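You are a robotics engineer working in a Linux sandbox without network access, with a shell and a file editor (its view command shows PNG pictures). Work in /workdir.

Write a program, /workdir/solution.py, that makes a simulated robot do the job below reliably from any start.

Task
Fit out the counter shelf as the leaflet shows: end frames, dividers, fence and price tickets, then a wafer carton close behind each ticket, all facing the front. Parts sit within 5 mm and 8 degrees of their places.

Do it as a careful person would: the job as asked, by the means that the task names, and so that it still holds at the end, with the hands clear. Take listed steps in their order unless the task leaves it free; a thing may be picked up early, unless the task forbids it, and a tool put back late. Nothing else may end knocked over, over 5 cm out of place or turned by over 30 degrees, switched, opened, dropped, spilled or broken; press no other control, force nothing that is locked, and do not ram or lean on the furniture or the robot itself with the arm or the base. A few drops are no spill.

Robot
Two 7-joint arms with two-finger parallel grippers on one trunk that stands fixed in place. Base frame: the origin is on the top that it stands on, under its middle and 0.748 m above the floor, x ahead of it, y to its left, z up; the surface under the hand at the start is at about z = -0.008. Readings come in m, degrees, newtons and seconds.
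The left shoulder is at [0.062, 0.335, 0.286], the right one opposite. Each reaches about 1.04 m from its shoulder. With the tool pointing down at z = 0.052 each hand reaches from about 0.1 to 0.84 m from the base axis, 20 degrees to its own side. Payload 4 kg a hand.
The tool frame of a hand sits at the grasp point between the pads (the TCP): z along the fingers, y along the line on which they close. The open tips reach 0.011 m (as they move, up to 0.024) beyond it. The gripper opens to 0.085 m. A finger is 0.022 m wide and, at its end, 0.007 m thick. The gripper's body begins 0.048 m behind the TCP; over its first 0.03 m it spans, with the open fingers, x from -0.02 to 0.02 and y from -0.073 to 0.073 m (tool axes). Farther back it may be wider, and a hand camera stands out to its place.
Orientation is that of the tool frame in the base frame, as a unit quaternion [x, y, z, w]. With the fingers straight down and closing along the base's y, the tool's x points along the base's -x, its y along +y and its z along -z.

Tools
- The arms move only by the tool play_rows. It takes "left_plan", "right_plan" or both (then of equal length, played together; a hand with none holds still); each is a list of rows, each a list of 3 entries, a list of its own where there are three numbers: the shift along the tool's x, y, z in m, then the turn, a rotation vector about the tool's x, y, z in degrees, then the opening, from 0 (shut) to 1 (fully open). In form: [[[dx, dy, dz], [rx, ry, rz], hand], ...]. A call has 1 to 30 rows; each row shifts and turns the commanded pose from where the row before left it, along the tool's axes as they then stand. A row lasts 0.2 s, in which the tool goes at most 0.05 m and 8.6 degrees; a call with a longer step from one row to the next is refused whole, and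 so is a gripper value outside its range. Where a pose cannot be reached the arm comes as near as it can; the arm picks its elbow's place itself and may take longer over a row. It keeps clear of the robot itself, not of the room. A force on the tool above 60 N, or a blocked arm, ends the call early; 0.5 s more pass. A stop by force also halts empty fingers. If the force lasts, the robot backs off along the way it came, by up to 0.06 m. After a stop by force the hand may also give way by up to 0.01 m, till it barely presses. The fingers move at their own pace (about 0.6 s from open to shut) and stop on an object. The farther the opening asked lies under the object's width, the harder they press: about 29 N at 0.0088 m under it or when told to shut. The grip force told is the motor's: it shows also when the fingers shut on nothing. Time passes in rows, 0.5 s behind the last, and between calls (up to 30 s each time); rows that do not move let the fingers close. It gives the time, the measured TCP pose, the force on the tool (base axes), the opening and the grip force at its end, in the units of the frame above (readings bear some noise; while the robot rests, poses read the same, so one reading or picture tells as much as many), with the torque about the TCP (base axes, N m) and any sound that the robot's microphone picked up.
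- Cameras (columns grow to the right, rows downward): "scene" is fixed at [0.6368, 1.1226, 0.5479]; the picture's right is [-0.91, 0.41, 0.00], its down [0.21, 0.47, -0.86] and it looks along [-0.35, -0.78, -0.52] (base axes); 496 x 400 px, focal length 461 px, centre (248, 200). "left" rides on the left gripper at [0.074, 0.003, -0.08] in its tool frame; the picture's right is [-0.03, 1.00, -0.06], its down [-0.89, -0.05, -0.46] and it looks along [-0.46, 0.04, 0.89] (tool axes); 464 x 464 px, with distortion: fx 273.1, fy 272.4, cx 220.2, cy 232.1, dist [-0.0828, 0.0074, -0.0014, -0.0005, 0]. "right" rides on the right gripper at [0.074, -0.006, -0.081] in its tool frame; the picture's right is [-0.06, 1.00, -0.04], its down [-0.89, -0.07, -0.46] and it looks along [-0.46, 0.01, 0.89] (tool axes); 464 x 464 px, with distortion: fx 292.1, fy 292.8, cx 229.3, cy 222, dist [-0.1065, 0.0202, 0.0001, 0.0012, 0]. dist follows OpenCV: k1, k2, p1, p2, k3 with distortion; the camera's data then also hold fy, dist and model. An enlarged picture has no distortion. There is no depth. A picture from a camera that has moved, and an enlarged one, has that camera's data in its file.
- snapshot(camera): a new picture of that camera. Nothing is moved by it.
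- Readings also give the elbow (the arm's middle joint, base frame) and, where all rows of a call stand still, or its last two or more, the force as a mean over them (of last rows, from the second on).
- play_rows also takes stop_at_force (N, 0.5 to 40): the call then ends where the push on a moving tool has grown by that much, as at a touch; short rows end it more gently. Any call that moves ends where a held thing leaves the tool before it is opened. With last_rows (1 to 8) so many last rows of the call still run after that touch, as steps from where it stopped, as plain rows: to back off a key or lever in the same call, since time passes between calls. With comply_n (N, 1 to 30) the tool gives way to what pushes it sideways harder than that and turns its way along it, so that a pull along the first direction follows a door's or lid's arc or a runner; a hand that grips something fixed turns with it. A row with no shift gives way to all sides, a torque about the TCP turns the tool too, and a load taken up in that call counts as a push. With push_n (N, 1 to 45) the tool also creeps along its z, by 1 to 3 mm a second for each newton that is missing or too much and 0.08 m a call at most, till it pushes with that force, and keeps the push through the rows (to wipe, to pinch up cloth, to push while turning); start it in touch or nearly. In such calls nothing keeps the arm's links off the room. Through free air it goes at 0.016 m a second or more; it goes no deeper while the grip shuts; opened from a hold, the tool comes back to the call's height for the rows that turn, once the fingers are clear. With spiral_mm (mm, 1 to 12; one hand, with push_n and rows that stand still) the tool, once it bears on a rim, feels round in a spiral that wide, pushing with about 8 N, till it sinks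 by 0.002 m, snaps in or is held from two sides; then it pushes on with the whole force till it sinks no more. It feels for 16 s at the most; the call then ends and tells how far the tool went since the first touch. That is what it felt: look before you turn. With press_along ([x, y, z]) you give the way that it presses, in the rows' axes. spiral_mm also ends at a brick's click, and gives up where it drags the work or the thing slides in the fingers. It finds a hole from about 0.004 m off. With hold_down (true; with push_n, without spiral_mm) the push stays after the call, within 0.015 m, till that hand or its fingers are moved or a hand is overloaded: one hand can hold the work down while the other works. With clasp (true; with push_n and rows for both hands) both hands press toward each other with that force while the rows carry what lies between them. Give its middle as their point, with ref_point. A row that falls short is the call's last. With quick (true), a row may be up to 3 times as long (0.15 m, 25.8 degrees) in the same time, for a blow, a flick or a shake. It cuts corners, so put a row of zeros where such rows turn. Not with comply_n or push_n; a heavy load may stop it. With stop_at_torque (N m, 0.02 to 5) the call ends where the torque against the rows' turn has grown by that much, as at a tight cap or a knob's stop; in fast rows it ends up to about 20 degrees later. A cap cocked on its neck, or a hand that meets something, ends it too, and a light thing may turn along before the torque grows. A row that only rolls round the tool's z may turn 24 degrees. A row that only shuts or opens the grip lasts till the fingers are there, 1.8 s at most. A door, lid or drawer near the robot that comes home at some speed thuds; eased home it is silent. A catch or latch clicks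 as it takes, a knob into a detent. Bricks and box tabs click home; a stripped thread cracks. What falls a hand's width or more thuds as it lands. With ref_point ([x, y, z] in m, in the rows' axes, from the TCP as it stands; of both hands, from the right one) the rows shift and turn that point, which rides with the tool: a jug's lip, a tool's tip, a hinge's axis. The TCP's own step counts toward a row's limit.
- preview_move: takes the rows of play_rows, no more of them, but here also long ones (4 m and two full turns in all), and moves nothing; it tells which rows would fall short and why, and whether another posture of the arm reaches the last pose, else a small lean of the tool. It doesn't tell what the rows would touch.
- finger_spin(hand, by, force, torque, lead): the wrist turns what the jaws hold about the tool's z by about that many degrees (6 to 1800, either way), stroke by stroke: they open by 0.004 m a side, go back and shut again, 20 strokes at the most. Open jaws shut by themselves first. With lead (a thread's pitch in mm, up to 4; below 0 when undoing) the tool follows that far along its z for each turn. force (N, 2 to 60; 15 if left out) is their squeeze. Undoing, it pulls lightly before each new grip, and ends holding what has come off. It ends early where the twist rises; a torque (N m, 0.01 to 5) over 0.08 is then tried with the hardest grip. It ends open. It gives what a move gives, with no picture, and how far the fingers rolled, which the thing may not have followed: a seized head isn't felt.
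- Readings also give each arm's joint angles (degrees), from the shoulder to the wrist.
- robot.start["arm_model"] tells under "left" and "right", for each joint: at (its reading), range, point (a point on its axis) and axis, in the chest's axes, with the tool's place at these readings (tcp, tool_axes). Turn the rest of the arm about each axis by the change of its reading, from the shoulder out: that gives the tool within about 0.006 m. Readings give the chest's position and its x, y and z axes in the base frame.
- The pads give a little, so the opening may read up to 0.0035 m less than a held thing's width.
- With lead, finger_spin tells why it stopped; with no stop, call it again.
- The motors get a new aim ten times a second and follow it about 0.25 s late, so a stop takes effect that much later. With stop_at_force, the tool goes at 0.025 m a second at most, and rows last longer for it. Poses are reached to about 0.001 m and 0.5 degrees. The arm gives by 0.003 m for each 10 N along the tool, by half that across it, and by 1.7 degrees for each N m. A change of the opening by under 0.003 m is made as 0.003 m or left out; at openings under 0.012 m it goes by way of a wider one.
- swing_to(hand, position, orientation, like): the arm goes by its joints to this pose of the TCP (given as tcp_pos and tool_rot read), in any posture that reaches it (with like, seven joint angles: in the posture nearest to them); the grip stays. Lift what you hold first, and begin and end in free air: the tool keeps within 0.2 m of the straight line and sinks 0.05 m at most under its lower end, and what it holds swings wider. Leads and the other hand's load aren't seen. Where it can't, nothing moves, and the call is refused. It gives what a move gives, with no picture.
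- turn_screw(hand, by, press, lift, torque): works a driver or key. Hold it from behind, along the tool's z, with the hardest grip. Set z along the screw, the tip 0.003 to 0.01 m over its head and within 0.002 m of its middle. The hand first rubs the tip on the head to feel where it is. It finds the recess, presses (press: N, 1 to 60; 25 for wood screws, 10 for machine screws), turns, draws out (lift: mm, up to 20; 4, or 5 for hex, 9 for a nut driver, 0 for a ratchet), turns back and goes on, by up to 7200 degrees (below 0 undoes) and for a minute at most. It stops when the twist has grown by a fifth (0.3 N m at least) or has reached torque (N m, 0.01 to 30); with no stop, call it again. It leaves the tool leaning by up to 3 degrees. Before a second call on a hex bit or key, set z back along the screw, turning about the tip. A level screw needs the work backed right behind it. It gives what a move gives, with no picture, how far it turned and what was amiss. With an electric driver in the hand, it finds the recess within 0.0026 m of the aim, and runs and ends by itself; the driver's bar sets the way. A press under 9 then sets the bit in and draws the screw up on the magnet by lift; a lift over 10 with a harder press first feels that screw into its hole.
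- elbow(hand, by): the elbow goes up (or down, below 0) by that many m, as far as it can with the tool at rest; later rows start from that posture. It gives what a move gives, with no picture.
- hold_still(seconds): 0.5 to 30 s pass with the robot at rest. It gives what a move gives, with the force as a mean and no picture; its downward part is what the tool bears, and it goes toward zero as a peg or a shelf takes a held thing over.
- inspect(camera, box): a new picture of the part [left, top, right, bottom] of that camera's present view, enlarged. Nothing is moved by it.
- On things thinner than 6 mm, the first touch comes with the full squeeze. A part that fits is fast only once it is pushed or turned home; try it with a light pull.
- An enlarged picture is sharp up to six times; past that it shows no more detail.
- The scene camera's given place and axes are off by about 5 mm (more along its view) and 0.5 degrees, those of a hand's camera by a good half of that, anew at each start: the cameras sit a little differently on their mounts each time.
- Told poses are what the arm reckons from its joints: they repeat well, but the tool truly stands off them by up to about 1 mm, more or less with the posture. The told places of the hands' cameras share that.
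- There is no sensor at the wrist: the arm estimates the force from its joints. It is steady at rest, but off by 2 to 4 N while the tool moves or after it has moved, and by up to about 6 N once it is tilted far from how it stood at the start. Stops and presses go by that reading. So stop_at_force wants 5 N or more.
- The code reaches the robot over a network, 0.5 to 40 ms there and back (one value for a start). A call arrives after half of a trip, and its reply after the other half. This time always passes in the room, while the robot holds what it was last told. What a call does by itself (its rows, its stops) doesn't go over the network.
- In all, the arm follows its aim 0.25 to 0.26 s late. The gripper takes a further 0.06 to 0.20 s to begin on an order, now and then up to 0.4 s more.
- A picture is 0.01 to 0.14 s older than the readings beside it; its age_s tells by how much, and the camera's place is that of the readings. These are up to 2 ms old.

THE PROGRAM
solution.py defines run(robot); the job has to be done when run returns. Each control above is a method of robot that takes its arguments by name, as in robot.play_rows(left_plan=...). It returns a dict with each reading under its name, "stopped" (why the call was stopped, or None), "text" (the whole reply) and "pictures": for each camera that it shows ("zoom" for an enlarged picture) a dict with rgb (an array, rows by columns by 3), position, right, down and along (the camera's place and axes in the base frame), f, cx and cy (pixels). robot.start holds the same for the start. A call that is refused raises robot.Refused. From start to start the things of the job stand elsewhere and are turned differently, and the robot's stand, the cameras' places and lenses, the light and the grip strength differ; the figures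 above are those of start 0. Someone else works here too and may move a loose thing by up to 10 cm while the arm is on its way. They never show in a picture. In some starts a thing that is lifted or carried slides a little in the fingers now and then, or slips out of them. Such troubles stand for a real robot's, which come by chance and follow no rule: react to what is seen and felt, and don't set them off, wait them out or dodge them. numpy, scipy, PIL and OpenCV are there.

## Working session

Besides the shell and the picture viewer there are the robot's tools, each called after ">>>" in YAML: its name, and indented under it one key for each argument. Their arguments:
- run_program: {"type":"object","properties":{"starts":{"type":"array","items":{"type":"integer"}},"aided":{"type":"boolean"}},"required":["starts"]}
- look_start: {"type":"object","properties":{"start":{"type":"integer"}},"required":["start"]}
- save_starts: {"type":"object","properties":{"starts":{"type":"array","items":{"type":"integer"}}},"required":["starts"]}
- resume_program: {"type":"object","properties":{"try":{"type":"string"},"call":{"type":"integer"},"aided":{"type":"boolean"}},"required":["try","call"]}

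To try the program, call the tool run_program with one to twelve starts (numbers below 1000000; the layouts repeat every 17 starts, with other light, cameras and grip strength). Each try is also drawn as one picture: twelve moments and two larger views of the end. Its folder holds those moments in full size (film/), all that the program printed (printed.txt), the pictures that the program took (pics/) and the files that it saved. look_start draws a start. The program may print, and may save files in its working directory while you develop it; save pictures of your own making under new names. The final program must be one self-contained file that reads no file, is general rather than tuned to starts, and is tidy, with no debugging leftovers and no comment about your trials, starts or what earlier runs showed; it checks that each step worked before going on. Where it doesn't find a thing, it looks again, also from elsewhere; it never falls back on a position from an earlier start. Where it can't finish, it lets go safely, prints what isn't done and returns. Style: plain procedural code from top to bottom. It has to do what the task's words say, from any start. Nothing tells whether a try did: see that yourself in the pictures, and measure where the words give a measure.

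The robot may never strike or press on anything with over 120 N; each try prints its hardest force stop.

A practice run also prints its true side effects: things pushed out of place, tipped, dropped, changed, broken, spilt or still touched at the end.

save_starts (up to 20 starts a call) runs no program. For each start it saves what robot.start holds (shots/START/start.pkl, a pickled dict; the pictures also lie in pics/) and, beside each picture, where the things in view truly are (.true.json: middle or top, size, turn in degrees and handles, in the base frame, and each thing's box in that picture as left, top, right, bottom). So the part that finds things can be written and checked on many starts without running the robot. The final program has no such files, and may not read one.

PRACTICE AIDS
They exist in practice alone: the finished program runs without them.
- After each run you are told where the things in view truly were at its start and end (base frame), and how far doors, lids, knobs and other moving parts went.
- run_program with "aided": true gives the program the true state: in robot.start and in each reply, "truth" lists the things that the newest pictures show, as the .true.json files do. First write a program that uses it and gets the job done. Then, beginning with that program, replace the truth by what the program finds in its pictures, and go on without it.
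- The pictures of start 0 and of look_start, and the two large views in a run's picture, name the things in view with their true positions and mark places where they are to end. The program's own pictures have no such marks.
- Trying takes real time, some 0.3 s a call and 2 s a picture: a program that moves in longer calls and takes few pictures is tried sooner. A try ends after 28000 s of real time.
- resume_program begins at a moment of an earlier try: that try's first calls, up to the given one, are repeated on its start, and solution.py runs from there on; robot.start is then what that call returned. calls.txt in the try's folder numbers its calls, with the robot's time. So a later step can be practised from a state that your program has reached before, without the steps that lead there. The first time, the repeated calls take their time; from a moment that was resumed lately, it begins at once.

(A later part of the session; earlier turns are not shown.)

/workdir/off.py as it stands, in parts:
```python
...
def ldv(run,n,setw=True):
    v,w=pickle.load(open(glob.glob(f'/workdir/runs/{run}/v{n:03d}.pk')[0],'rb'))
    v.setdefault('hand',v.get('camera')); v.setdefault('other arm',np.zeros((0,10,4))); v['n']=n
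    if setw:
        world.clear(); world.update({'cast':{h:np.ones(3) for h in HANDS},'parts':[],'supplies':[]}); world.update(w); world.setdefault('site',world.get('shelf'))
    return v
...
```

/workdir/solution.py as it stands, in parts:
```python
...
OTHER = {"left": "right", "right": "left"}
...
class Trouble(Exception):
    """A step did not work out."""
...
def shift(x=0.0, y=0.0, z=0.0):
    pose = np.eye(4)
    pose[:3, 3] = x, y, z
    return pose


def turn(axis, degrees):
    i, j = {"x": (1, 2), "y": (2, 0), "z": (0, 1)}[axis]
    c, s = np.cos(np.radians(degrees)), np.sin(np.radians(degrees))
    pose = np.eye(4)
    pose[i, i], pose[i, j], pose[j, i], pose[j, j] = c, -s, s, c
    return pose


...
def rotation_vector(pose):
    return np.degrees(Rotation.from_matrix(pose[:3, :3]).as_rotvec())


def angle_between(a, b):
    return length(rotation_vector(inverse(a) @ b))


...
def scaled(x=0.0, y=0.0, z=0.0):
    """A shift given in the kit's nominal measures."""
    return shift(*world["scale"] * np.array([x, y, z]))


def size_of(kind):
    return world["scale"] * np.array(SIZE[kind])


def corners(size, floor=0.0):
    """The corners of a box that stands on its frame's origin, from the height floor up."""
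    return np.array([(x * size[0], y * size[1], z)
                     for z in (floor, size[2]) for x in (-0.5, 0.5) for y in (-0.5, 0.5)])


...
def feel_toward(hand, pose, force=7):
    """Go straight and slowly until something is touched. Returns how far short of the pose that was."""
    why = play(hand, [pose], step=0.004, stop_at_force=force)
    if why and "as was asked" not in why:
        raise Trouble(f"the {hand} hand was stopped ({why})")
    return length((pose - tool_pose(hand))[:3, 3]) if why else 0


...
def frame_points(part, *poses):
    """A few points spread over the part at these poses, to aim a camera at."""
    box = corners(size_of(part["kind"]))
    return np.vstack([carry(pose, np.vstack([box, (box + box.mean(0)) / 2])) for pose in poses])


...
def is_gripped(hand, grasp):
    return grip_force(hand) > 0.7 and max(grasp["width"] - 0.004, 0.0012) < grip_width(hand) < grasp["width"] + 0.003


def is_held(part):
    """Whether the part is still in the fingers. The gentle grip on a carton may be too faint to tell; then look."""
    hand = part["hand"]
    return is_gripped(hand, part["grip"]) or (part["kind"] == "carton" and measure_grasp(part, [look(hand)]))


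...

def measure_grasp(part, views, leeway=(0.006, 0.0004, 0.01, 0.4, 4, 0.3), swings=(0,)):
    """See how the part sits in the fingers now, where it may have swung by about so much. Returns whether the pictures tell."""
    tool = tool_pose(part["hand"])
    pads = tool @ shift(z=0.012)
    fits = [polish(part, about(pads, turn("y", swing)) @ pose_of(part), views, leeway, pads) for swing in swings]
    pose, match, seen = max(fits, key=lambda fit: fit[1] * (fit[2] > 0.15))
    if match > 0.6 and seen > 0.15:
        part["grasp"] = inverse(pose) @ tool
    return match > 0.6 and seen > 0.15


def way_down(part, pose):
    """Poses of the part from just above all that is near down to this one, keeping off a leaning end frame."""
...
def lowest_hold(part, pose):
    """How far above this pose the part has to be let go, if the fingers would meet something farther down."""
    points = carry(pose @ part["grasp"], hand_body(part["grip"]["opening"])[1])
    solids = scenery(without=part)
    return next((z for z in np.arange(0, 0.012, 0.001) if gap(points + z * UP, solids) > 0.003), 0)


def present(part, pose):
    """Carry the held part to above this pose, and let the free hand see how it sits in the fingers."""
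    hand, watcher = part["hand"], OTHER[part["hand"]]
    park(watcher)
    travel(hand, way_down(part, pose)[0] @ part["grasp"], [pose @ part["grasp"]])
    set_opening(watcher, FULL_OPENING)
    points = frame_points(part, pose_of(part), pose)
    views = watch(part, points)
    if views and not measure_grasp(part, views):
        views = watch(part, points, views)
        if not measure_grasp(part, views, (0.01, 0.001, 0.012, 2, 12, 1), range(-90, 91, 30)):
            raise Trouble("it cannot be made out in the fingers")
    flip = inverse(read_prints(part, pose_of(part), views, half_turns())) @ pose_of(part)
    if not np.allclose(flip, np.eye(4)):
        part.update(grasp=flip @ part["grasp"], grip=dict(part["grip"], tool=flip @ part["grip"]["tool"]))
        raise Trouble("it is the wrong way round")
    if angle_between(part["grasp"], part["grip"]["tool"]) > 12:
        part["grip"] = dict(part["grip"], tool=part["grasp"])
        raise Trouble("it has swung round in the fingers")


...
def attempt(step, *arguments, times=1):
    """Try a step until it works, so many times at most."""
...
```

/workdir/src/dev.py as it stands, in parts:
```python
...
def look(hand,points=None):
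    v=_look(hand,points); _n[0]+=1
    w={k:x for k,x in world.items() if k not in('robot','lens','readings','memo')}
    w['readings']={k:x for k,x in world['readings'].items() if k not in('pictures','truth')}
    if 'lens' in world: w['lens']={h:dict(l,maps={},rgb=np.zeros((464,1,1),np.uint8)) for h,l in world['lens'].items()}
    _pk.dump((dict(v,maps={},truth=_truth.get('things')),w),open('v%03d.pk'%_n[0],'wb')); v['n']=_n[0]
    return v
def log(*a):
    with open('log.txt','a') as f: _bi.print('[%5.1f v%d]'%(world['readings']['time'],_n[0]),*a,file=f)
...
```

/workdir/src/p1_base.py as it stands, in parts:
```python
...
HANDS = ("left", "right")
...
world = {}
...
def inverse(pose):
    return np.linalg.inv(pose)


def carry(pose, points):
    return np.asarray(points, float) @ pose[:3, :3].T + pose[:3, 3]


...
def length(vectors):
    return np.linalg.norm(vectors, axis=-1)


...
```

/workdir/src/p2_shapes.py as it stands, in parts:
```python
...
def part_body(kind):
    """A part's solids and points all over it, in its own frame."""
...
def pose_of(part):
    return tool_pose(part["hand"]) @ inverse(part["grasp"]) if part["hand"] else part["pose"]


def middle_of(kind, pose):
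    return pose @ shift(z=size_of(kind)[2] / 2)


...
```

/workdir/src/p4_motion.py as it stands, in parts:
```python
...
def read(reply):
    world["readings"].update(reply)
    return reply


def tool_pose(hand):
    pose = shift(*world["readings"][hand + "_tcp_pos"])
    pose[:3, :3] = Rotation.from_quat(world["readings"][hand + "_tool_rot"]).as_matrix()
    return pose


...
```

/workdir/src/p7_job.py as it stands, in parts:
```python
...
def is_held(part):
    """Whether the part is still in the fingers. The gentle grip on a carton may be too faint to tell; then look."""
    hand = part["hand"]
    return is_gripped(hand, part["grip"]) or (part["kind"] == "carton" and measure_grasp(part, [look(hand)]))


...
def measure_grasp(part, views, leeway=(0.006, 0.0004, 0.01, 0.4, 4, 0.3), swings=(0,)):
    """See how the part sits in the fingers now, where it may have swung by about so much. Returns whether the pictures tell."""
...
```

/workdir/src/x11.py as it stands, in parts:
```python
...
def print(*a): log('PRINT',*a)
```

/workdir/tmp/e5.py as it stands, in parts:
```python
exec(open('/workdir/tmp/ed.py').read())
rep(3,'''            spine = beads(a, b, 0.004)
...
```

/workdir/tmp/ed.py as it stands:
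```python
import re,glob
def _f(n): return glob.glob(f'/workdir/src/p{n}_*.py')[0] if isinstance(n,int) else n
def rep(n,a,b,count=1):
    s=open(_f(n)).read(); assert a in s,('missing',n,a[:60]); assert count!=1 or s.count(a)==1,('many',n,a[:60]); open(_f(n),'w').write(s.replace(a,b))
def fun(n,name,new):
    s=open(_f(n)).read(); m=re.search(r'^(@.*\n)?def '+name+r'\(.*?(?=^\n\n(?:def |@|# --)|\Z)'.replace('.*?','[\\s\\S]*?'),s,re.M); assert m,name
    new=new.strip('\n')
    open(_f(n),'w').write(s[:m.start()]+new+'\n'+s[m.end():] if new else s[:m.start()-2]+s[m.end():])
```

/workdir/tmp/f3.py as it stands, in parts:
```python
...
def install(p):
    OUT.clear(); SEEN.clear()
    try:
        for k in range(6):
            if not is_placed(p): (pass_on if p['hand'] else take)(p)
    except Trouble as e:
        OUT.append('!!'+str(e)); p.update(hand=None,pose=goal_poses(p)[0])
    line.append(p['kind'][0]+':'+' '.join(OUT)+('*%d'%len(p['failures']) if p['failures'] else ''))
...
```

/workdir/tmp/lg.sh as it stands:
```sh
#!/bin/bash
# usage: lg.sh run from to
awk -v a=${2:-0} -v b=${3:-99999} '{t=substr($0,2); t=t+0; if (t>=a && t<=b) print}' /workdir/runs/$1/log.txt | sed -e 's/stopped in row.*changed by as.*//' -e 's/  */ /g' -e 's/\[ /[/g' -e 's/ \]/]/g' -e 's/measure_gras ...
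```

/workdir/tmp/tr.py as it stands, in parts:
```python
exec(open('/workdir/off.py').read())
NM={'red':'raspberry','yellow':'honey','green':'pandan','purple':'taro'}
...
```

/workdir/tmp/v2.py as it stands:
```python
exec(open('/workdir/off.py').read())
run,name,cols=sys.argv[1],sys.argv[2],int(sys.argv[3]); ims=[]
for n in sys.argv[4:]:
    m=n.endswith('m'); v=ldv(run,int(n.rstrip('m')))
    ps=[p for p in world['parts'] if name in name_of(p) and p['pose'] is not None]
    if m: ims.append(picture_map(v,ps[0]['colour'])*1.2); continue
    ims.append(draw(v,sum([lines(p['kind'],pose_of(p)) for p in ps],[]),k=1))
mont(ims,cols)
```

View /workdir/tmp/a.png

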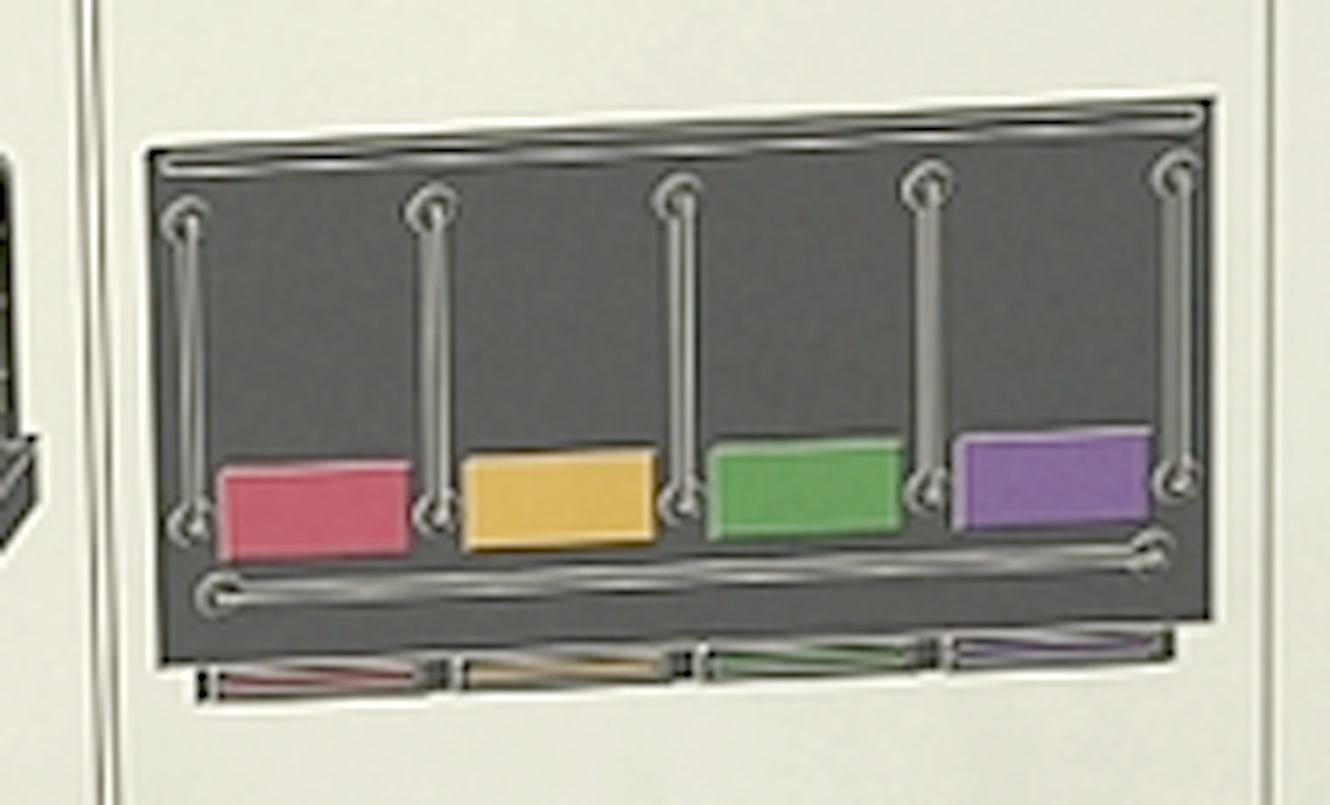

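```bash
cd /workdir; for r in 023_start0 023_start18 023_start23 023_start30; do echo == $r; tmp/lg.sh $r 780 1100 | grep -A9 "set_down .* carton" | grep -vE "^--|take|took|closed" | cut -c1-130; done 2>&1 | head -120
```

```text
== 023_start0
[796.2 v140] set_down red carton left [-113. 2. 29.]
[813.0 v141] fit mg m 1.00 s 0.38 [-0.1 0.7 2.] [0.5 -0.1 0.1] TRUE [-1.3 -0.5 -2.4] yaw 0 tilt 0/1
[813.0 v143] drift [4, 1] (([1. , -1.1]), 0.0)
[822.0 v144] fit mg m 0.31 s 0.46 [1.9 -0.2 15.2] [-0.2 1. 0.2] TRUE [9.4 -0.4 -5.4] yaw 0 tilt 13/1
[822.0 v146] drift [4, 1] (([1.2, -1.3]), 0.04)
[826.5 v148] fit fs:set_down m 0.37 s 0.87 [2.8 -2.5 2.3] [-0.7 0.1 2.5] TRUE [9.2 1.9 4.4] yaw 0 tilt 20/1
[826.5 v148] examine red carton 
[845.4 v151] fit examine m 0.61 s 0.95 [4.1 0.5 10.] [0.5 18.9 1.1] TRUE [8.5 -0.9 -0.5] yaw 0 tilt 20/19
[869.9 v152] set_down red carton left [-113. 2. 29.]
[882.8 v153] fit mg m 1.00 s 0.34 [11.4 0.7 -0.1] [0.3 1.3 -0.1] TRUE [-0.1 -0. -0.3] yaw 0 tilt 2/2
[882.8 v155] drift [4, 1] (([0.9, -1.]), 0.06)
[892.4 v156] fit mg m 1.00 s 0.61 [0.5 -0.3 -0.6] [-0.2 -0.3 0.1] TRUE [-0.3 0.4 -0.2] yaw 0 tilt 0/0
[892.4 v158] drift [4, 1] (([0.7, -0.7]), 0.11)
[897.4 v160] fit fs:set_down m 0.97 s 0.93 [-0.4 -0.8 -0.] [-0.3 0.2 -0.] TRUE [-0.4 0.7 -0.3] yaw 0 tilt 0/0
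[927.4 v161] set_down yellow carton left [-38. 2. 29.]
[946.2 v162] fit mg m 1.00 s 0.46 [-1.5 -0.6 0.] [-0.2 0.2 -0.] TRUE [0.6 1.4 0.] yaw 0 tilt 0/0
[946.2 v164] drift [1, 1] None
[952.6 v165] fit mg m 0.99 s 0.49 [-0. -0. -0.9] [-0. 0.1 0.] TRUE [0.2 0.9 0.6] yaw 0 tilt 0/0
[952.6 v167] drift [2, 1] None
[957.4 v169] fit fs:set_down m 1.00 s 0.90 [0.1 0.6 0.3] [0.2 0.2 -0.1] TRUE [0.3 0.1 -0.6] yaw 0 tilt 0/0
[988.0 v170] set_down green carton left [38. 2. 29.]
[1002.1 v171] fit mg m 1.00 s 0.47 [-0.3 -0.1 0.3] [-0.1 -0.2 -0.1] TRUE [0.2 0.5 -0.2] yaw 0 tilt 1/0
[1002.1 v173] drift [1, 2] None
[1008.3 v174] fit mg m 0.84 s 0.25 [-0.3 -0. -1.1] [-0.1 0.2 -0.1] TRUE [0.6 1. 0.9] yaw 0 tilt 0/0
[1008.3 v176] drift [0, 2] None
[1012.8 v178] fit fs:set_down m 0.93 s 0.77 [0.2 0.9 -0.] [0.5 0.2 0.1] TRUE [0. 0.8 -0.3] yaw 0 tilt 0/1
[1040.0 v179] set_down purple carton right [113. 2. 29.]
[1056.7 v180] fit mg m 1.00 s 0.42 [1. -0.1 1.7] [-0.2 -0.5 0.] TRUE [-0.8 -0.2 -1.6] yaw 0 tilt 1/1
[1056.7 v182] drift [1, 0] None
[1064.1 v183] fit mg m 0.94 s 0.51 [0.5 0.5 -0.2] [0.5 -0.3 -0.] TRUE [-1.2 -0.6 -1.6] yaw 0 tilt 0/0
[1064.1 v185] drift [1, 0] None
[1069.0 v187] fit fs:set_down m 0.91 s 0.90 [-1.1 0.2 1.2] [0.5 -0.1 -0.7] TRUE [-0.4 -0.4 -1.5] yaw 0 tilt 0/1
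[1093.8 v191] drift [5, 5, 4, 3] (([1. , -0.8]), -0.01)
[1093.8 v191] fit fs:review end frame m 0.91 s 0.59 [0.2 1.3 1.] [0.4 0.3 -0.2] TRUE [0.5 -1. -2.1] yaw 0 tilt 0/0
[1093.8 v191] fit fs:review end frame m 0.94 s 0.57 [-1.6 -0.3 2.1] [0.3 -0.1 -0.8] TRUE [2. -0.5 -2.4] yaw -178 tilt 3/4
[1093.8 v191] fit fs:review divider m 0.90 s 0.76 [0.7 1.9 0.6] [-1.1 0.3 -0.2] TRUE [-0.1 -1.2 -1.] yaw 0 tilt 4/4
== 023_start18
== 023_start23
[795.1 v146] set_down red carton left [-121. 3. 31.]
[811.4 v147] fit mg m 0.87 s 0.59 [0.8 -0.8 2.1] [-0.5 0.6 0.1] TRUE [-0.5 1. -1.2] yaw 0 tilt 0/1
[811.4 v149] drift [3, 0] None
[821.5 v150] fit mg m 0.96 s 0.53 [-0.1 -0.1 0.4] [-0.1 -0.2 0.] TRUE [-0.4 1.3 -1.] yaw 0 tilt 1/0
[821.5 v152] drift [4, 0] (([-0.4, 0.6]), -0.12)
[826.0 v154] fit fs:set_down m 0.95 s 0.92 [-0.9 0.7 0.5] [-0.8 -0.2 -0.1] TRUE [0.3 1.3 0.3] yaw 0 tilt 0/1
[850.7 v155] set_down yellow carton left [-40. 3. 31.]
[865.4 v156] fit mg m 1.00 s 0.51 [0.9 0.2 2.8] [0.2 0.5 0.1] TRUE [-0.6 0.1 -2.3] yaw 0 tilt 1/0
[865.4 v158] SHELF GONE 2
[890.3 v164] drift [0, 4, 0, 0, 0, 5] (([-0.4, 0.]), -0.01)
[897.1 v165] fit mg m 0.94 s 0.19 [-0.1 -0. 0.] [-0. -0.1 -0.] TRUE [0. -0.2 -0.6] yaw 0 tilt 1/1
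[897.1 v167] drift [2, 0] None
[901.5 v169] fit fs:set_down m 1.00 s 0.74 [0.2 0.8 -0.3] [-0. 0.1 0.] TRUE [-0.1 0.2 1.1] yaw 0 tilt 0/0
[929.0 v170] set_down green carton left [40. 3. 31.]
[947.2 v171] fit mg m 0.90 s 0.80 [-0.2 -0.2 1.] [0. -0.3 0.1] TRUE [0.5 -0.2 0.5] yaw 0 tilt 0/0
[947.2 v173] drift [1, 0] None
[954.1 v174] fit mg m 0.89 s 0.35 [0. -0.4 0.5] [-0.1 -0.3 0.] TRUE [0.2 0.2 0.1] yaw 0 tilt 0/0
[954.1 v176] drift [1, 0] None
[958.8 v178] fit fs:set_down m 0.87 s 0.74 [-1.7 -0.8 0.] [-0.2 0.2 -0.2] TRUE [0.5 1.5 0.8] yaw 0 tilt 0/0
[990.7 v179] set_down purple carton left [121. 3. 31.]
[1008.0 v180] fit mg m 0.95 s 0.81 [0.3 -0.5 1.3] [-0.9 0.4 0.3] TRUE [-0.2 1.7 -0.9] yaw 0 tilt 1/1
[1008.0 v182] drift [1, 0] None
[1017.0 v183] fit mg m 0.96 s 0.75 [-0.6 -0.2 -0.8] [0. 0. 0.1] TRUE [0.3 0.7 0.6] yaw 0 tilt 2/0
[1017.0 v185] drift [1, 0] None
[1021.5 v187] fit fs:set_down m 0.91 s 0.97 [-0.9 1.9 -0.2] [-0.9 -0. -0.1] TRUE [-0.3 1.4 1.1] yaw 0 tilt 0/1
[1047.2 v191] drift [1, 0, 0, 2] None
[1047.2 v191] fit fs:review end frame m 0.91 s 0.52 [0. 1.6 0.3] [-0.9 0. -0.1] TRUE [-0.7 -1. -1.2] yaw 0 tilt 4/4
[1047.2 v191] fit fs:review end frame m 0.88 s 0.63 [0.2 0.5 -0.5] [0.5 0. 0.] TRUE [1. -0.6 -0.1] yaw 179 tilt 1/2
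[1047.2 v191] fit fs:review divider m 0.82 s 0.72 [-0.3 -0.2 -2.4] [0.3 0.1 -0.4] TRUE [0.8 -0.4 2.4] yaw 179 tilt 0/0
== 023_start30
[826.2 v153] set_down yellow carton left [-36. 2. 28.]
[843.0 v154] fit mg m 0.99 s 0.58 [0.6 -0.4 0.8] [-0.2 0.1 0.1] TRUE [-0.6 1. 0.2] yaw 0 tilt 0/0
[843.0 v156] drift [3, 1] (([-0.3, 0.1]), -0.01)
[849.1 v157] fit mg m 1.00 s 0.53 [-0.3 -0. -0.1] [-0. -0.1 -0.] TRUE [-0. 0.1 1.] yaw 0 tilt 1/0
[849.1 v159] drift [2, 1] None
[853.7 v161] fit fs:set_down m 0.96 s 0.91 [-0.7 1.3 0.] [-0.5 0. -0.1] TRUE [0.2 1.2 0.7] yaw 0 tilt 0/1
[885.7 v162] set_down green carton left [36. 2. 28.]
[902.8 v163] fit mg m 0.98 s 0.74 [0.1 -0.2 0.8] [-0.2 0. -0.] TRUE [0.2 0.4 0.7] yaw 0 tilt 1/0
[902.8 v165] drift [1, 2] None
[909.1 v166] fit mg m 0.86 s 0.31 [0. -0.1 -0.1] [0. 0.4 0.1] TRUE [0.4 0.9 1.2] yaw 0 tilt 1/0
[909.1 v168] drift [0, 2] None
[913.7 v170] fit fs:set_down m 0.95 s 0.73 [-1.1 1.2 -0.1] [0.1 0.4 0.4] TRUE [0.7 0. 0.8] yaw 0 tilt 0/0
[950.1 v171] set_down purple carton left [108. 2. 28.]
[969.3 v172] fit mg m 0.99 s 0.75 [-0.4 -1.1 0.4] [-0.6 0.3 -0.5] TRUE [-0.5 1.4 1.] yaw 0 tilt 1/1
[969.3 v174] drift [3, 2] (([0.3, 0.2]), 0.08)
[979.2 v175] fit mg m 0.97 s 0.76 [-0.5 -0. -0.5] [-0. 0.2 -0.] TRUE [0.3 0.8 1.8] yaw 0 tilt 1/0
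[979.2 v177] drift [4, 2] (([0.3, 0.2]), 0.07)
[984.5 v179] fit fs:set_down m 0.93 s 0.97 [0.1 2.3 0.1] [-0.7 0.1 0.5] TRUE [-0.6 0.4 0.6] yaw 0 tilt 0/1
[1016.8 v183] drift [2, 4, 4, 4] (([0.1, 0.5]), -0.05)
[1016.8 v183] fit fs:review end frame m 0.94 s 0.77 [-1.1 0.3 -1.3] [0.6 -0.2 0.6] TRUE [0.4 -0.1 1.6] yaw 0 tilt 4/5
[1016.8 v183] fit fs:review end frame m 0.95 s 0.57 [1. 0.3 -0.2] [0.8 0. 0.2] TRUE [-1.4 0.2 0.6] yaw 0 tilt 1/1
[1016.8 v183] fit fs:review divider m 0.89 s 0.68 [-0.2 -1.3 -2.5] [-1.4 0. -0.1] TRUE [0.5 -0.3 2.8] yaw 179 tilt 0/1
```

```bash
cd /workdir; python3 tmp/v2.py 023_start0 carton 3 141 142 144 162 163 166
```

```text
(no output)
```

View /workdir/tmp/a.png

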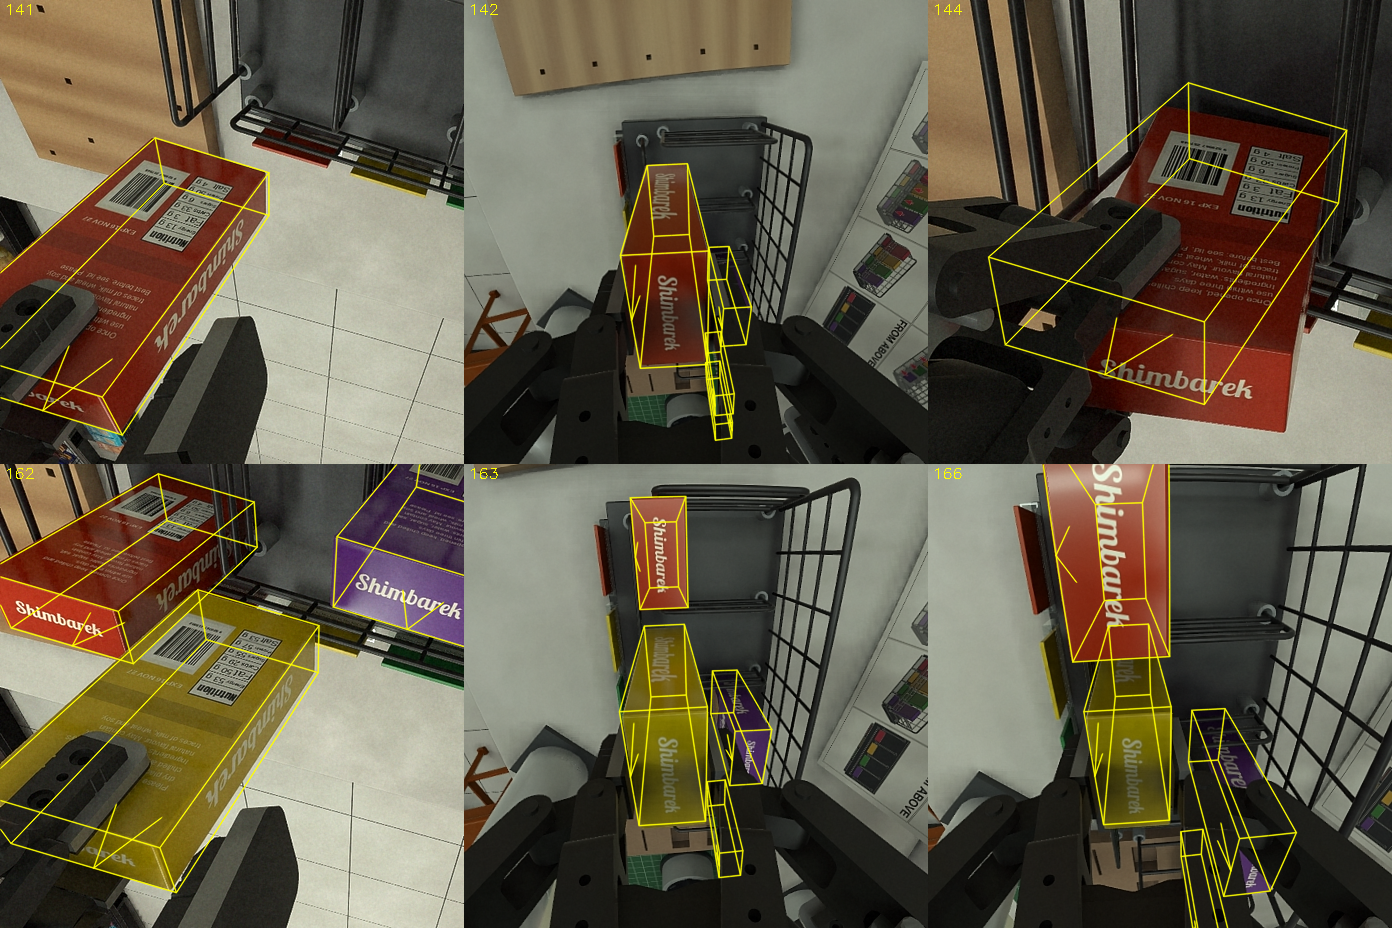

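```bash
cd /workdir; cat > tmp/g1.py <<'E'
exec(open('/workdir/off.py').read())
import re
rows=[]
for run in sorted(os.path.basename(r) for r in glob.glob('runs/02[1235]_*')):
    L=open(f'runs/{run}/log.txt').read().split('\n')
    part_body.cache_clear()
    for i,l in enumerate(L):
        if re.search('set_down .*'+sys.argv[1],l) and 'measure_grasp' in L[i+1] and 'TRUE' in L[i+1]:
            n=int(re.search(r'v(\d+)',L[i+1]).group(1))
            try:
                vs=[ldv(run,n+k,False) for k in (1,2)]
            except IndexError: continue
            v=ldv(run,n); part=[p for p in world['parts'] if p['hand']][0]; h=part['hand']; own=vs[HANDS.index(h)]
            if own['hand']!=h or length((own['hands'][HANDS.index(h)][0]-tool_pose(h))[:3,3])>1e-3: continue
            g0=part['grasp'].copy(); out=[]
            def err():
                m=middle_of(part['kind'],pose_of(part)); t=min([t for t in v['truth'] if part['kind'] in t['name']],key=lambda t:length(t['centre']-m[:3,3]))
                return 1000*carry(inverse(m),t['centre'])
            out.append(err())
            for views in ([v],[v,own],[own]):
                part['grasp']=g0.copy(); ok=measure_grasp(part,views); out.append(err() if ok else np.full(3,np.nan))
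            rows.append(out); print(run,n,h[0],*[o.round(1) for o in out],flush=True)
R=np.array(rows); print('rms',np.sqrt(np.nanmean(np.clip(R,-4,4)**2,0)).round(2).tolist()); print('mean',np.nanmean(R,0).round(2).tolist())
E
python3 tmp/g1.py carton | tail -40
```

```text
023_start0 171 l [-0.1  0.4  0.1] [ 0.4  0.6 -0.2] [-0.   0.3 -0.7] [-0.5  0.4 -0.6]
023_start0 180 r [ 0.3 -0.3  0.1] [-0.7 -0.  -1.5] [-0.8 -0.6 -0.5] [-1.6 -0.5  0.4]
023_start18 72 r [ 0.  -0.7  2.1] [0.5 0.4 1.1] [0.7 0.8 1.6] [ 2.2 -0.6  3.6]
023_start18 166 l [-1.  -0.3  2.3] [-2.3 -0.2 -4.9] [-0.4  2.7  0.7] [-0.6 -0.4  1.9]
023_start23 78 r [ 0.6 -0.8  0.9] [-1.5 -0.8 -0.2] [-0.7 -0.2  0.8] [ 1.8 -0.9  1.7]
023_start23 87 r [0.1 0.2 0. ] [-0.2  0.6  1.3] [-0.2  0.2  0.8] [ 2.  -0.   1.9]
023_start23 147 l [0.3 0.1 0.9] [-0.7  0.5 -1.4] [0.3 1.7 0.4] [-1.1  0.1  1.7]
023_start23 156 l [0.3 0.3 0.5] [-0.4  0.1 -2.1] [-0.1  0.9 -0.3] [-4.4  0.4  3.7]
023_start23 171 l [ 0.3 -0.3  1.6] [ 0.6 -0.2  0.4] [0.4 0.1 1. ] [-3.4  0.1  3.3]
023_start23 180 l [0.1 1.1 0.3] [-0.2  2.  -1.2] [-0.2  1.6 -1.1] [-3.8  1.3  2. ]
023_start27 72 r [-0.6 -0.4  2. ] [-0.9 -1.1  0.5] [-1.3 -1.4  1.4] [ 0.6 -0.4  0.6]
023_start27 81 r [-0.9 -1.3  2.6] [-0.  -1.5  0.8] [ 0.  -1.5  0.9] [-1.1 -1.3  1.9]
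023_start27 141 l [-0.6 -0.5  1.8] [-0.7 -0.7 -0.1] [-0.4 -0.2  0.9] [-0.5 -0.5  1.2]
023_start27 150 l [ 0.3 -0.4  1.6] [-0.2  0.4  0.6] [-0.2  0.2  1. ] [ 0.8 -0.3  0.4]
023_start27 159 l [-0.7 -0.2  1.2] [-0.9  0.1  2.5] [-1.   0.   2.3] [-0.7 -0.3  1.5]
023_start27 168 l [0.3 0.  0.7] [0.5 1.1 0.9] [0.5 0.7 0.9] [0.3 0.  0.7]
023_start30 72 r [-0.5  0.1  1.5] [-0.8  0.2  0.6] [-0.5  0.4  0.9] [0.2 0.1 2.1]
023_start30 81 r [-0.7 -0.4  1.5] [-0.  -0.3  0.2] [-0.3 -0.9  0.8] [-0.9 -0.4  1.2]
023_start30 141 l [ 0.3 -0.6  1.6] [-0.9  0.2  0.4] [-0.5  0.6  1.2] [ 0.5 -0.6  1.4]
023_start30 154 l [0.  0.5 1. ] [-0.8  0.7 -0.1] [-0.2  1.4  1.1] [0.1 0.5 1.5]
023_start30 163 l [0.2 0.2 1.5] [0.1 0.7 1.2] [0.3 0.7 1. ] [0.2 0.2 1.5]
023_start30 172 l [-0.9  0.4  1.4] [-0.4  1.2  0.6] [-0.5  1.2  0.8] [-0.4  0.4  2. ]
025_start106 142 r [-0.7 -0.1  0.3] [-0.9  0.8  0.1] [-1.2  0.3 -0.2] [ 0.1 -0.   1.3]
025_start106 281 l [0.5 0.2 0.3] [0.1 0.2 0.2] [ 0.   0.2 -0. ] [0.5 0.2 0.3]
025_start107 103 l [0.8 2.3 0.9] [ 0.8 -0.4  0.1] [ 1.   0.1 -0.7] [1.  2.9 0.9]
025_start107 112 l [-0.1  0.3  1.2] [-1.1  0.5  1. ] [-1.1  0.4  0.7] [ 6.6  0.5 -3.9]
025_start108 102 r [-1.4  0.2 -0.7] [ 2.5  0.1 -1.4] [ 3.   0.7 -2.5] [nan nan nan]
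025_start108 111 r [-0.7 -0.1  1.5] [-1.6  0.1  0.7] [-1.5  0.3  0.6] [ 1.  -0.5  1.8]
025_start108 217 l [1.3 0.3 0.9] [0.3 0.8 0.5] [0.6 1.2 1.1] [1.4 0.3 0.9]
025_start108 237 l [ 0.8 -0.6 -3.3] [-0.2 -0.2 -2.4] [ 0.4  0.8 -0.1] [-0.4 -0.6  1.1]
025_start108 250 l [-0.   0.4  1. ] [0.2 0.8 1.5] [0.1 0.6 1.3] [0.2 0.4 1. ]
025_start108 265 l [0.7 0.3 1. ] [-0.2  1.2  0.7] [-0.2  1.6  1.1] [-3.4 -0.1  2.8]
025_start109 83 r [-1.6  0.5  1.5] [-0.8  1.2  0.3] [-0.7  1.4  0.5] [1.1 0.4 1.8]
025_start109 92 r [ 0.6 -0.3  1.2] [ 0.   0.1 -1.4] [-0.1  0.3 -0.6] [ 6.4 -0.5  5.5]
025_start109 269 l [-0.4 -0.3  0.8] [-0.8 -0.3 -1.7] [ 0.1  0.6 -0.2] [ 2.3 -0.2 -1.5]
025_start109 291 l [ 0.3 -0.2  1.8] [ 0.6 -1.  -1.8] [-0.3 -0.3  0.1] [  0.5   8.3 -13.3]
025_start109 300 l [ 0.7 -0.3  0.6] [ 0.6  0.1 -0.2] [0.6 0.2 0.1] [ 0.4 -0.4  1.1]
025_start109 309 l [-0.8 -0.4  1.8] [0.1 0.4 1.3] [ 0.2 -0.2  0.7] [ 0.7 -0.5  0.9]
rms [[0.91, 0.59, 1.33], [0.87, 0.74, 1.23], [0.77, 0.9, 0.96], [1.86, 0.91, 2.02]]
mean [[0.12, 0.04, 0.9], [-0.23, 0.26, -0.1], [-0.12, 0.44, 0.36], [0.4, 0.23, 0.63]]
```

```bash
cd /workdir; head -30 src/x9.py; cat src/x10.py src/x11.py; cat tmp/f3.py | head -70
```

```text
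def run(robot):
    begin(robot); T=robot.start['truth']; T=T['things'] if isinstance(T,dict) else T
    sh=[t for t in T if t['name']=='counter shelf'][0]; s=sh['size'][0]/0.336; z=sh['foot_top_z'][0]
    world.update(scale=s,counter=z); world['shelf']=shift(*sh['centre'][:2],z)@turn('z',sh['yaw'])@shift(y=-0.032*s)
    world['parts']=list_parts(); C=[t for t in T if 'carton' in t['name']]; C.sort(key=lambda t:t['centre'][0]+0.3*t['centre'][1])
    P=world['parts'][10:10+len(C)]
    for p,t in zip(P,C): p.update(pose=shift(*t['centre'][:2],z+0.004)@turn('z',t['yaw']%180),lost=False)
    w=0.03*s; log('sizes',s,[t['size'] for t in C])
    def rd(h,w): r=world['readings']; return '%.1f/%.1f'%(1000*(w-r[h+'_grip_width']),r[h+'_grip_force'])
    def tr(name):
        t=robot.snapshot(camera='scene')['truth']; t=t['things'] if isinstance(t,dict) else t
        return [x for x in t if x['name']==name]
    h='right'; set_opening(h,0); log('shut',rd(h,0)); get_ready(h); set_opening(h,0.03)
    try:
        tool=world['shelf']@scaled(0.078,0,0.05)@hand_pose(0,0,-0.014+tip_reach(0.0136),90); d=0.0136*s
        travel(h,shift(z=0.06)@tool,[tool]); feel_toward(h,tool); o=[]
        for u in np.repeat(np.arange(0.0006,0.0062,0.0005),2):
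            set_opening(h,d+0.004); t0=world['readings']['time']; set_opening(h,d-u); a=rd(h,d); t1=world['readings']['time']; rest(1.0); o.append('%.1f(%.1f):%s>%s'%(u*1000,t1-t0,a,rd(h,d)))
        log('rigid',*o); set_opening(h,0.03); move(h,shift(z=0.1)@tool)
    except Trouble as e: log(e)
    for k,p in enumerate(P):
        h='right' if k<2 else 'left'
        try:
            get_ready(h); set_opening(h,0.048); tool=p['pose']@hand_pose(0,0,0.125*s-0.028+tip_reach(w),0)
            travel(h,shift(z=0.06)@tool,[tool]); feel_toward(h,tool); o=[]
            if k%2==0:
                for n in range(6):
                    set_opening(h,0.048); set_opening(h,w-0.0009); o.append(rd(h,w))
                o.append('|')

import os as _os
_S=int(_os.getcwd().split('start')[-1]); _R=np.random.default_rng(_S)
_DROPS.update({i:[_R.uniform(0.1,1.0)] for i in (_R.integers(2),2+_R.integers(2),4)})
STEPS=STEPS[:2]; _LIMIT=1100
_sv2=survey
def survey(s):
    _sv2(s)
def fit_out():
    attempt(measure_shelf,times=4)
    for supply in ("insert","block"): attempt(survey,supply,times=2)
    for p in world['parts'][:5]: install(p)

import os as _os
_S=int(_os.getcwd().split('start')[-1]); _R=np.random.default_rng(_S)
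_DROPS.update({i:[_R.uniform(0.1,1.0)] for i in (5+_R.integers(2),7+_R.integers(2),9,10+_R.integers(2),12+_R.integers(2))})
_LIMIT=2300
def fit_out():
    attempt(measure_shelf,times=4)
    for supply in ("insert","block"): attempt(survey,supply,times=2)
    for kind in STEPS:
        parts = [part for part in world["parts"] if part["kind"] == kind]
        if kind == "ticket": attempt(uncover_tickets, times=3)
        for part in parts: install(part)
        if world["insert drawn out"] > 0.015: attempt(slide_insert, 0, times=3)
def print(*a): log('PRINT',*a)
__name__='x'; exec(open('/workdir/tmp/fake.py').read())
def install(p):
    OUT.clear(); SEEN.clear()
    try:
        for k in range(6):
            if not is_placed(p): (pass_on if p['hand'] else take)(p)
    except Trouble as e:
        OUT.append('!!'+str(e)); p.update(hand=None,pose=goal_poses(p)[0])
    line.append(p['kind'][0]+':'+' '.join(OUT)+('*%d'%len(p['failures']) if p['failures'] else ''))
gauge_camera=lambda h:world.update(counter=world['shelf'][2,3])
for i in map(int,sys.argv[1:]):
    t0=time.time(); SH=setup(i); SC=world['scale']; search_shelf=lambda:(SH,SC); line=[]; fit_out()
    print(i,' | '.join(line).replace('(0,0)','').replace('(0)',''),round(world['readings']['time']),round(time.time()-t0),flush=True)
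```

```bash
cd /workdir; rm -rf /tmp/src_bak6; cp -r src /tmp/src_bak6; cat > tmp/e6.py <<'E'
exec(open('/workdir/tmp/ed.py').read())
fun(7,'seat','''
def lower(part, poses, slack):
    """Feel along these poses with the held part. Returns whether its foot gets within slack of the last one's height."""
    hand, foot = part["hand"], corners(size_of(part["kind"]))[:4] if part["kind"] == "carton" else np.zeros((1, 3))
    for pose in poses:
        if feel_toward(hand, pose @ part["grasp"]):
            break
    views = [look(OTHER[hand], frame_points(part, pose_of(part))), *own_view(part)]
    if not measure_grasp(part, views, (0.002, 0.0002, 0.008, 0.2, 3, 0.2)):
        measure_grasp(part, views, (0.004, 0.0002, 0.008, 0.2, 12, 0.2))
    if angle_between(poses[-1], pose_of(part)) > 7:
        feel_toward(hand, shift(z=0.03) @ tool_pose(hand), force=15)
        raise Trouble("it has swung round in the fingers")
    return carry(pose_of(part), foot)[:, 2].max() < poses[-1][2, 3] + slack


def probes(part, pose):
    """Level shifts at which to try the seat. A carton goes away from the corner that a rim has pushed up."""
    yield shift()
    if part["kind"] == "carton":
        away = -np.copysign(0.002, (inverse(pose) @ pose_of(part))[2, 0])
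        yield from (shift(away), shift(-away))
    else:
        for radius, angles in ((0, [0]), (0.0015, (90, 270, 0, 180)), (0.0025, (45, 225, 135, 315)), (0.0033, (90, 270, 0, 180))):
            yield from (shift(*carry(turn("z", angle), (radius, 0, 0))) for angle in angles)


def seat(part, pose):
    """Lower the held part to this pose; where it meets a rim, probe round about until it goes in.

    A carton would slide in its gentle grip unfelt, so it is also looked at just under the rims.
    """
    hand, height, way = part["hand"], lowest_hold(part, pose), way_down(part, pose)
    above = (way[0] - pose)[2, 3]
    for probe in probes(part, pose):
        steps = [each for each in way[:-1] if (each - pose)[2, 3] < above + 0.001] or [shift(z=above) @ pose]
        stages = [(steps + [shift(z=height) @ pose], max(0.003, 0.008 - height))]
        if part["kind"] == "carton":
            stages = [(steps + [scaled(z=0.015) @ pose], 0.002), ([shift(z=height) @ pose], 0.005)]
        if all(lower(part, [each @ probe for each in poses], slack) for poses, slack in stages):
            return
        feel_toward(hand, shift(z=0.008) @ tool_pose(hand), force=15)
        above = (pose_of(part) - pose)[2, 3]
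    raise Trouble("it does not go in")
''')
rep(7,'''def measure_grasp(''','''def own_view(part):
    """A picture from the holding hand, if that shows enough of the part to measure it by."""
    return [look(part["hand"])] if part["kind"] == "carton" else []


def measure_grasp(''')
rep(7,'''    if views and not measure_grasp(part, views):''','''    if views and not measure_grasp(part, views + own_view(part)):''')
rep(7,'''    hand = part["hand"]
    return is_gripped(hand, part["grip"]) or (part["kind"] == "carton" and measure_grasp(part, [look(hand)]))''','''    return is_gripped(part["hand"], part["grip"]) or (part["kind"] == "carton" and measure_grasp(part, own_view(part)))''')
E
python3 tmp/e6.py
cat > src/x12.py <<'E'

import os as _os
_S=int(_os.getcwd().split('start')[-1]); _R=np.random.default_rng(_S)
_lower=lower
def lower(part,poses,slack):
    ok=_lower(part,poses,slack); d=inverse(poses[-1])@pose_of(part)
    log('   lower to',(1000*carry(inverse(world['shelf']),poses[-1][:3,3])).round(1),'ok',ok,'foot',(1000*d[:3,3]).round(1),'tilt',rotation_vector(d).round(1)); return ok
def fit_out():
    attempt(measure_shelf,times=4)
    for supply in ("insert","block"): attempt(survey,supply,times=2)
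    for p in world['parts'][:5]: install(p)
    for p in world['parts'][10:]:
        e=_R.choice([-1,1])*_R.uniform(0.0026,0.0036); p['place']=p['place']@shift(e); log('OFFSET',round(1000*e,1)); install(p)
E
cat src/p[0-9]_*.py src/dev.py src/x12.py > solution.py; timeout 500 python3 tmp/f3.py 0
```

```text
0 e:L>-156 | e:L>156 | d:L>-78 | d:L>0 | d:L>78 | c:WR>117 | c:WR>39 | t:R>117 | t:R(10)>39 | t:L(-10)>-117 | t:L(10)>-39 | f:L>0 | c:L>-117 | c:L>-39 | c:L>39 | c:R>117 678 115
```

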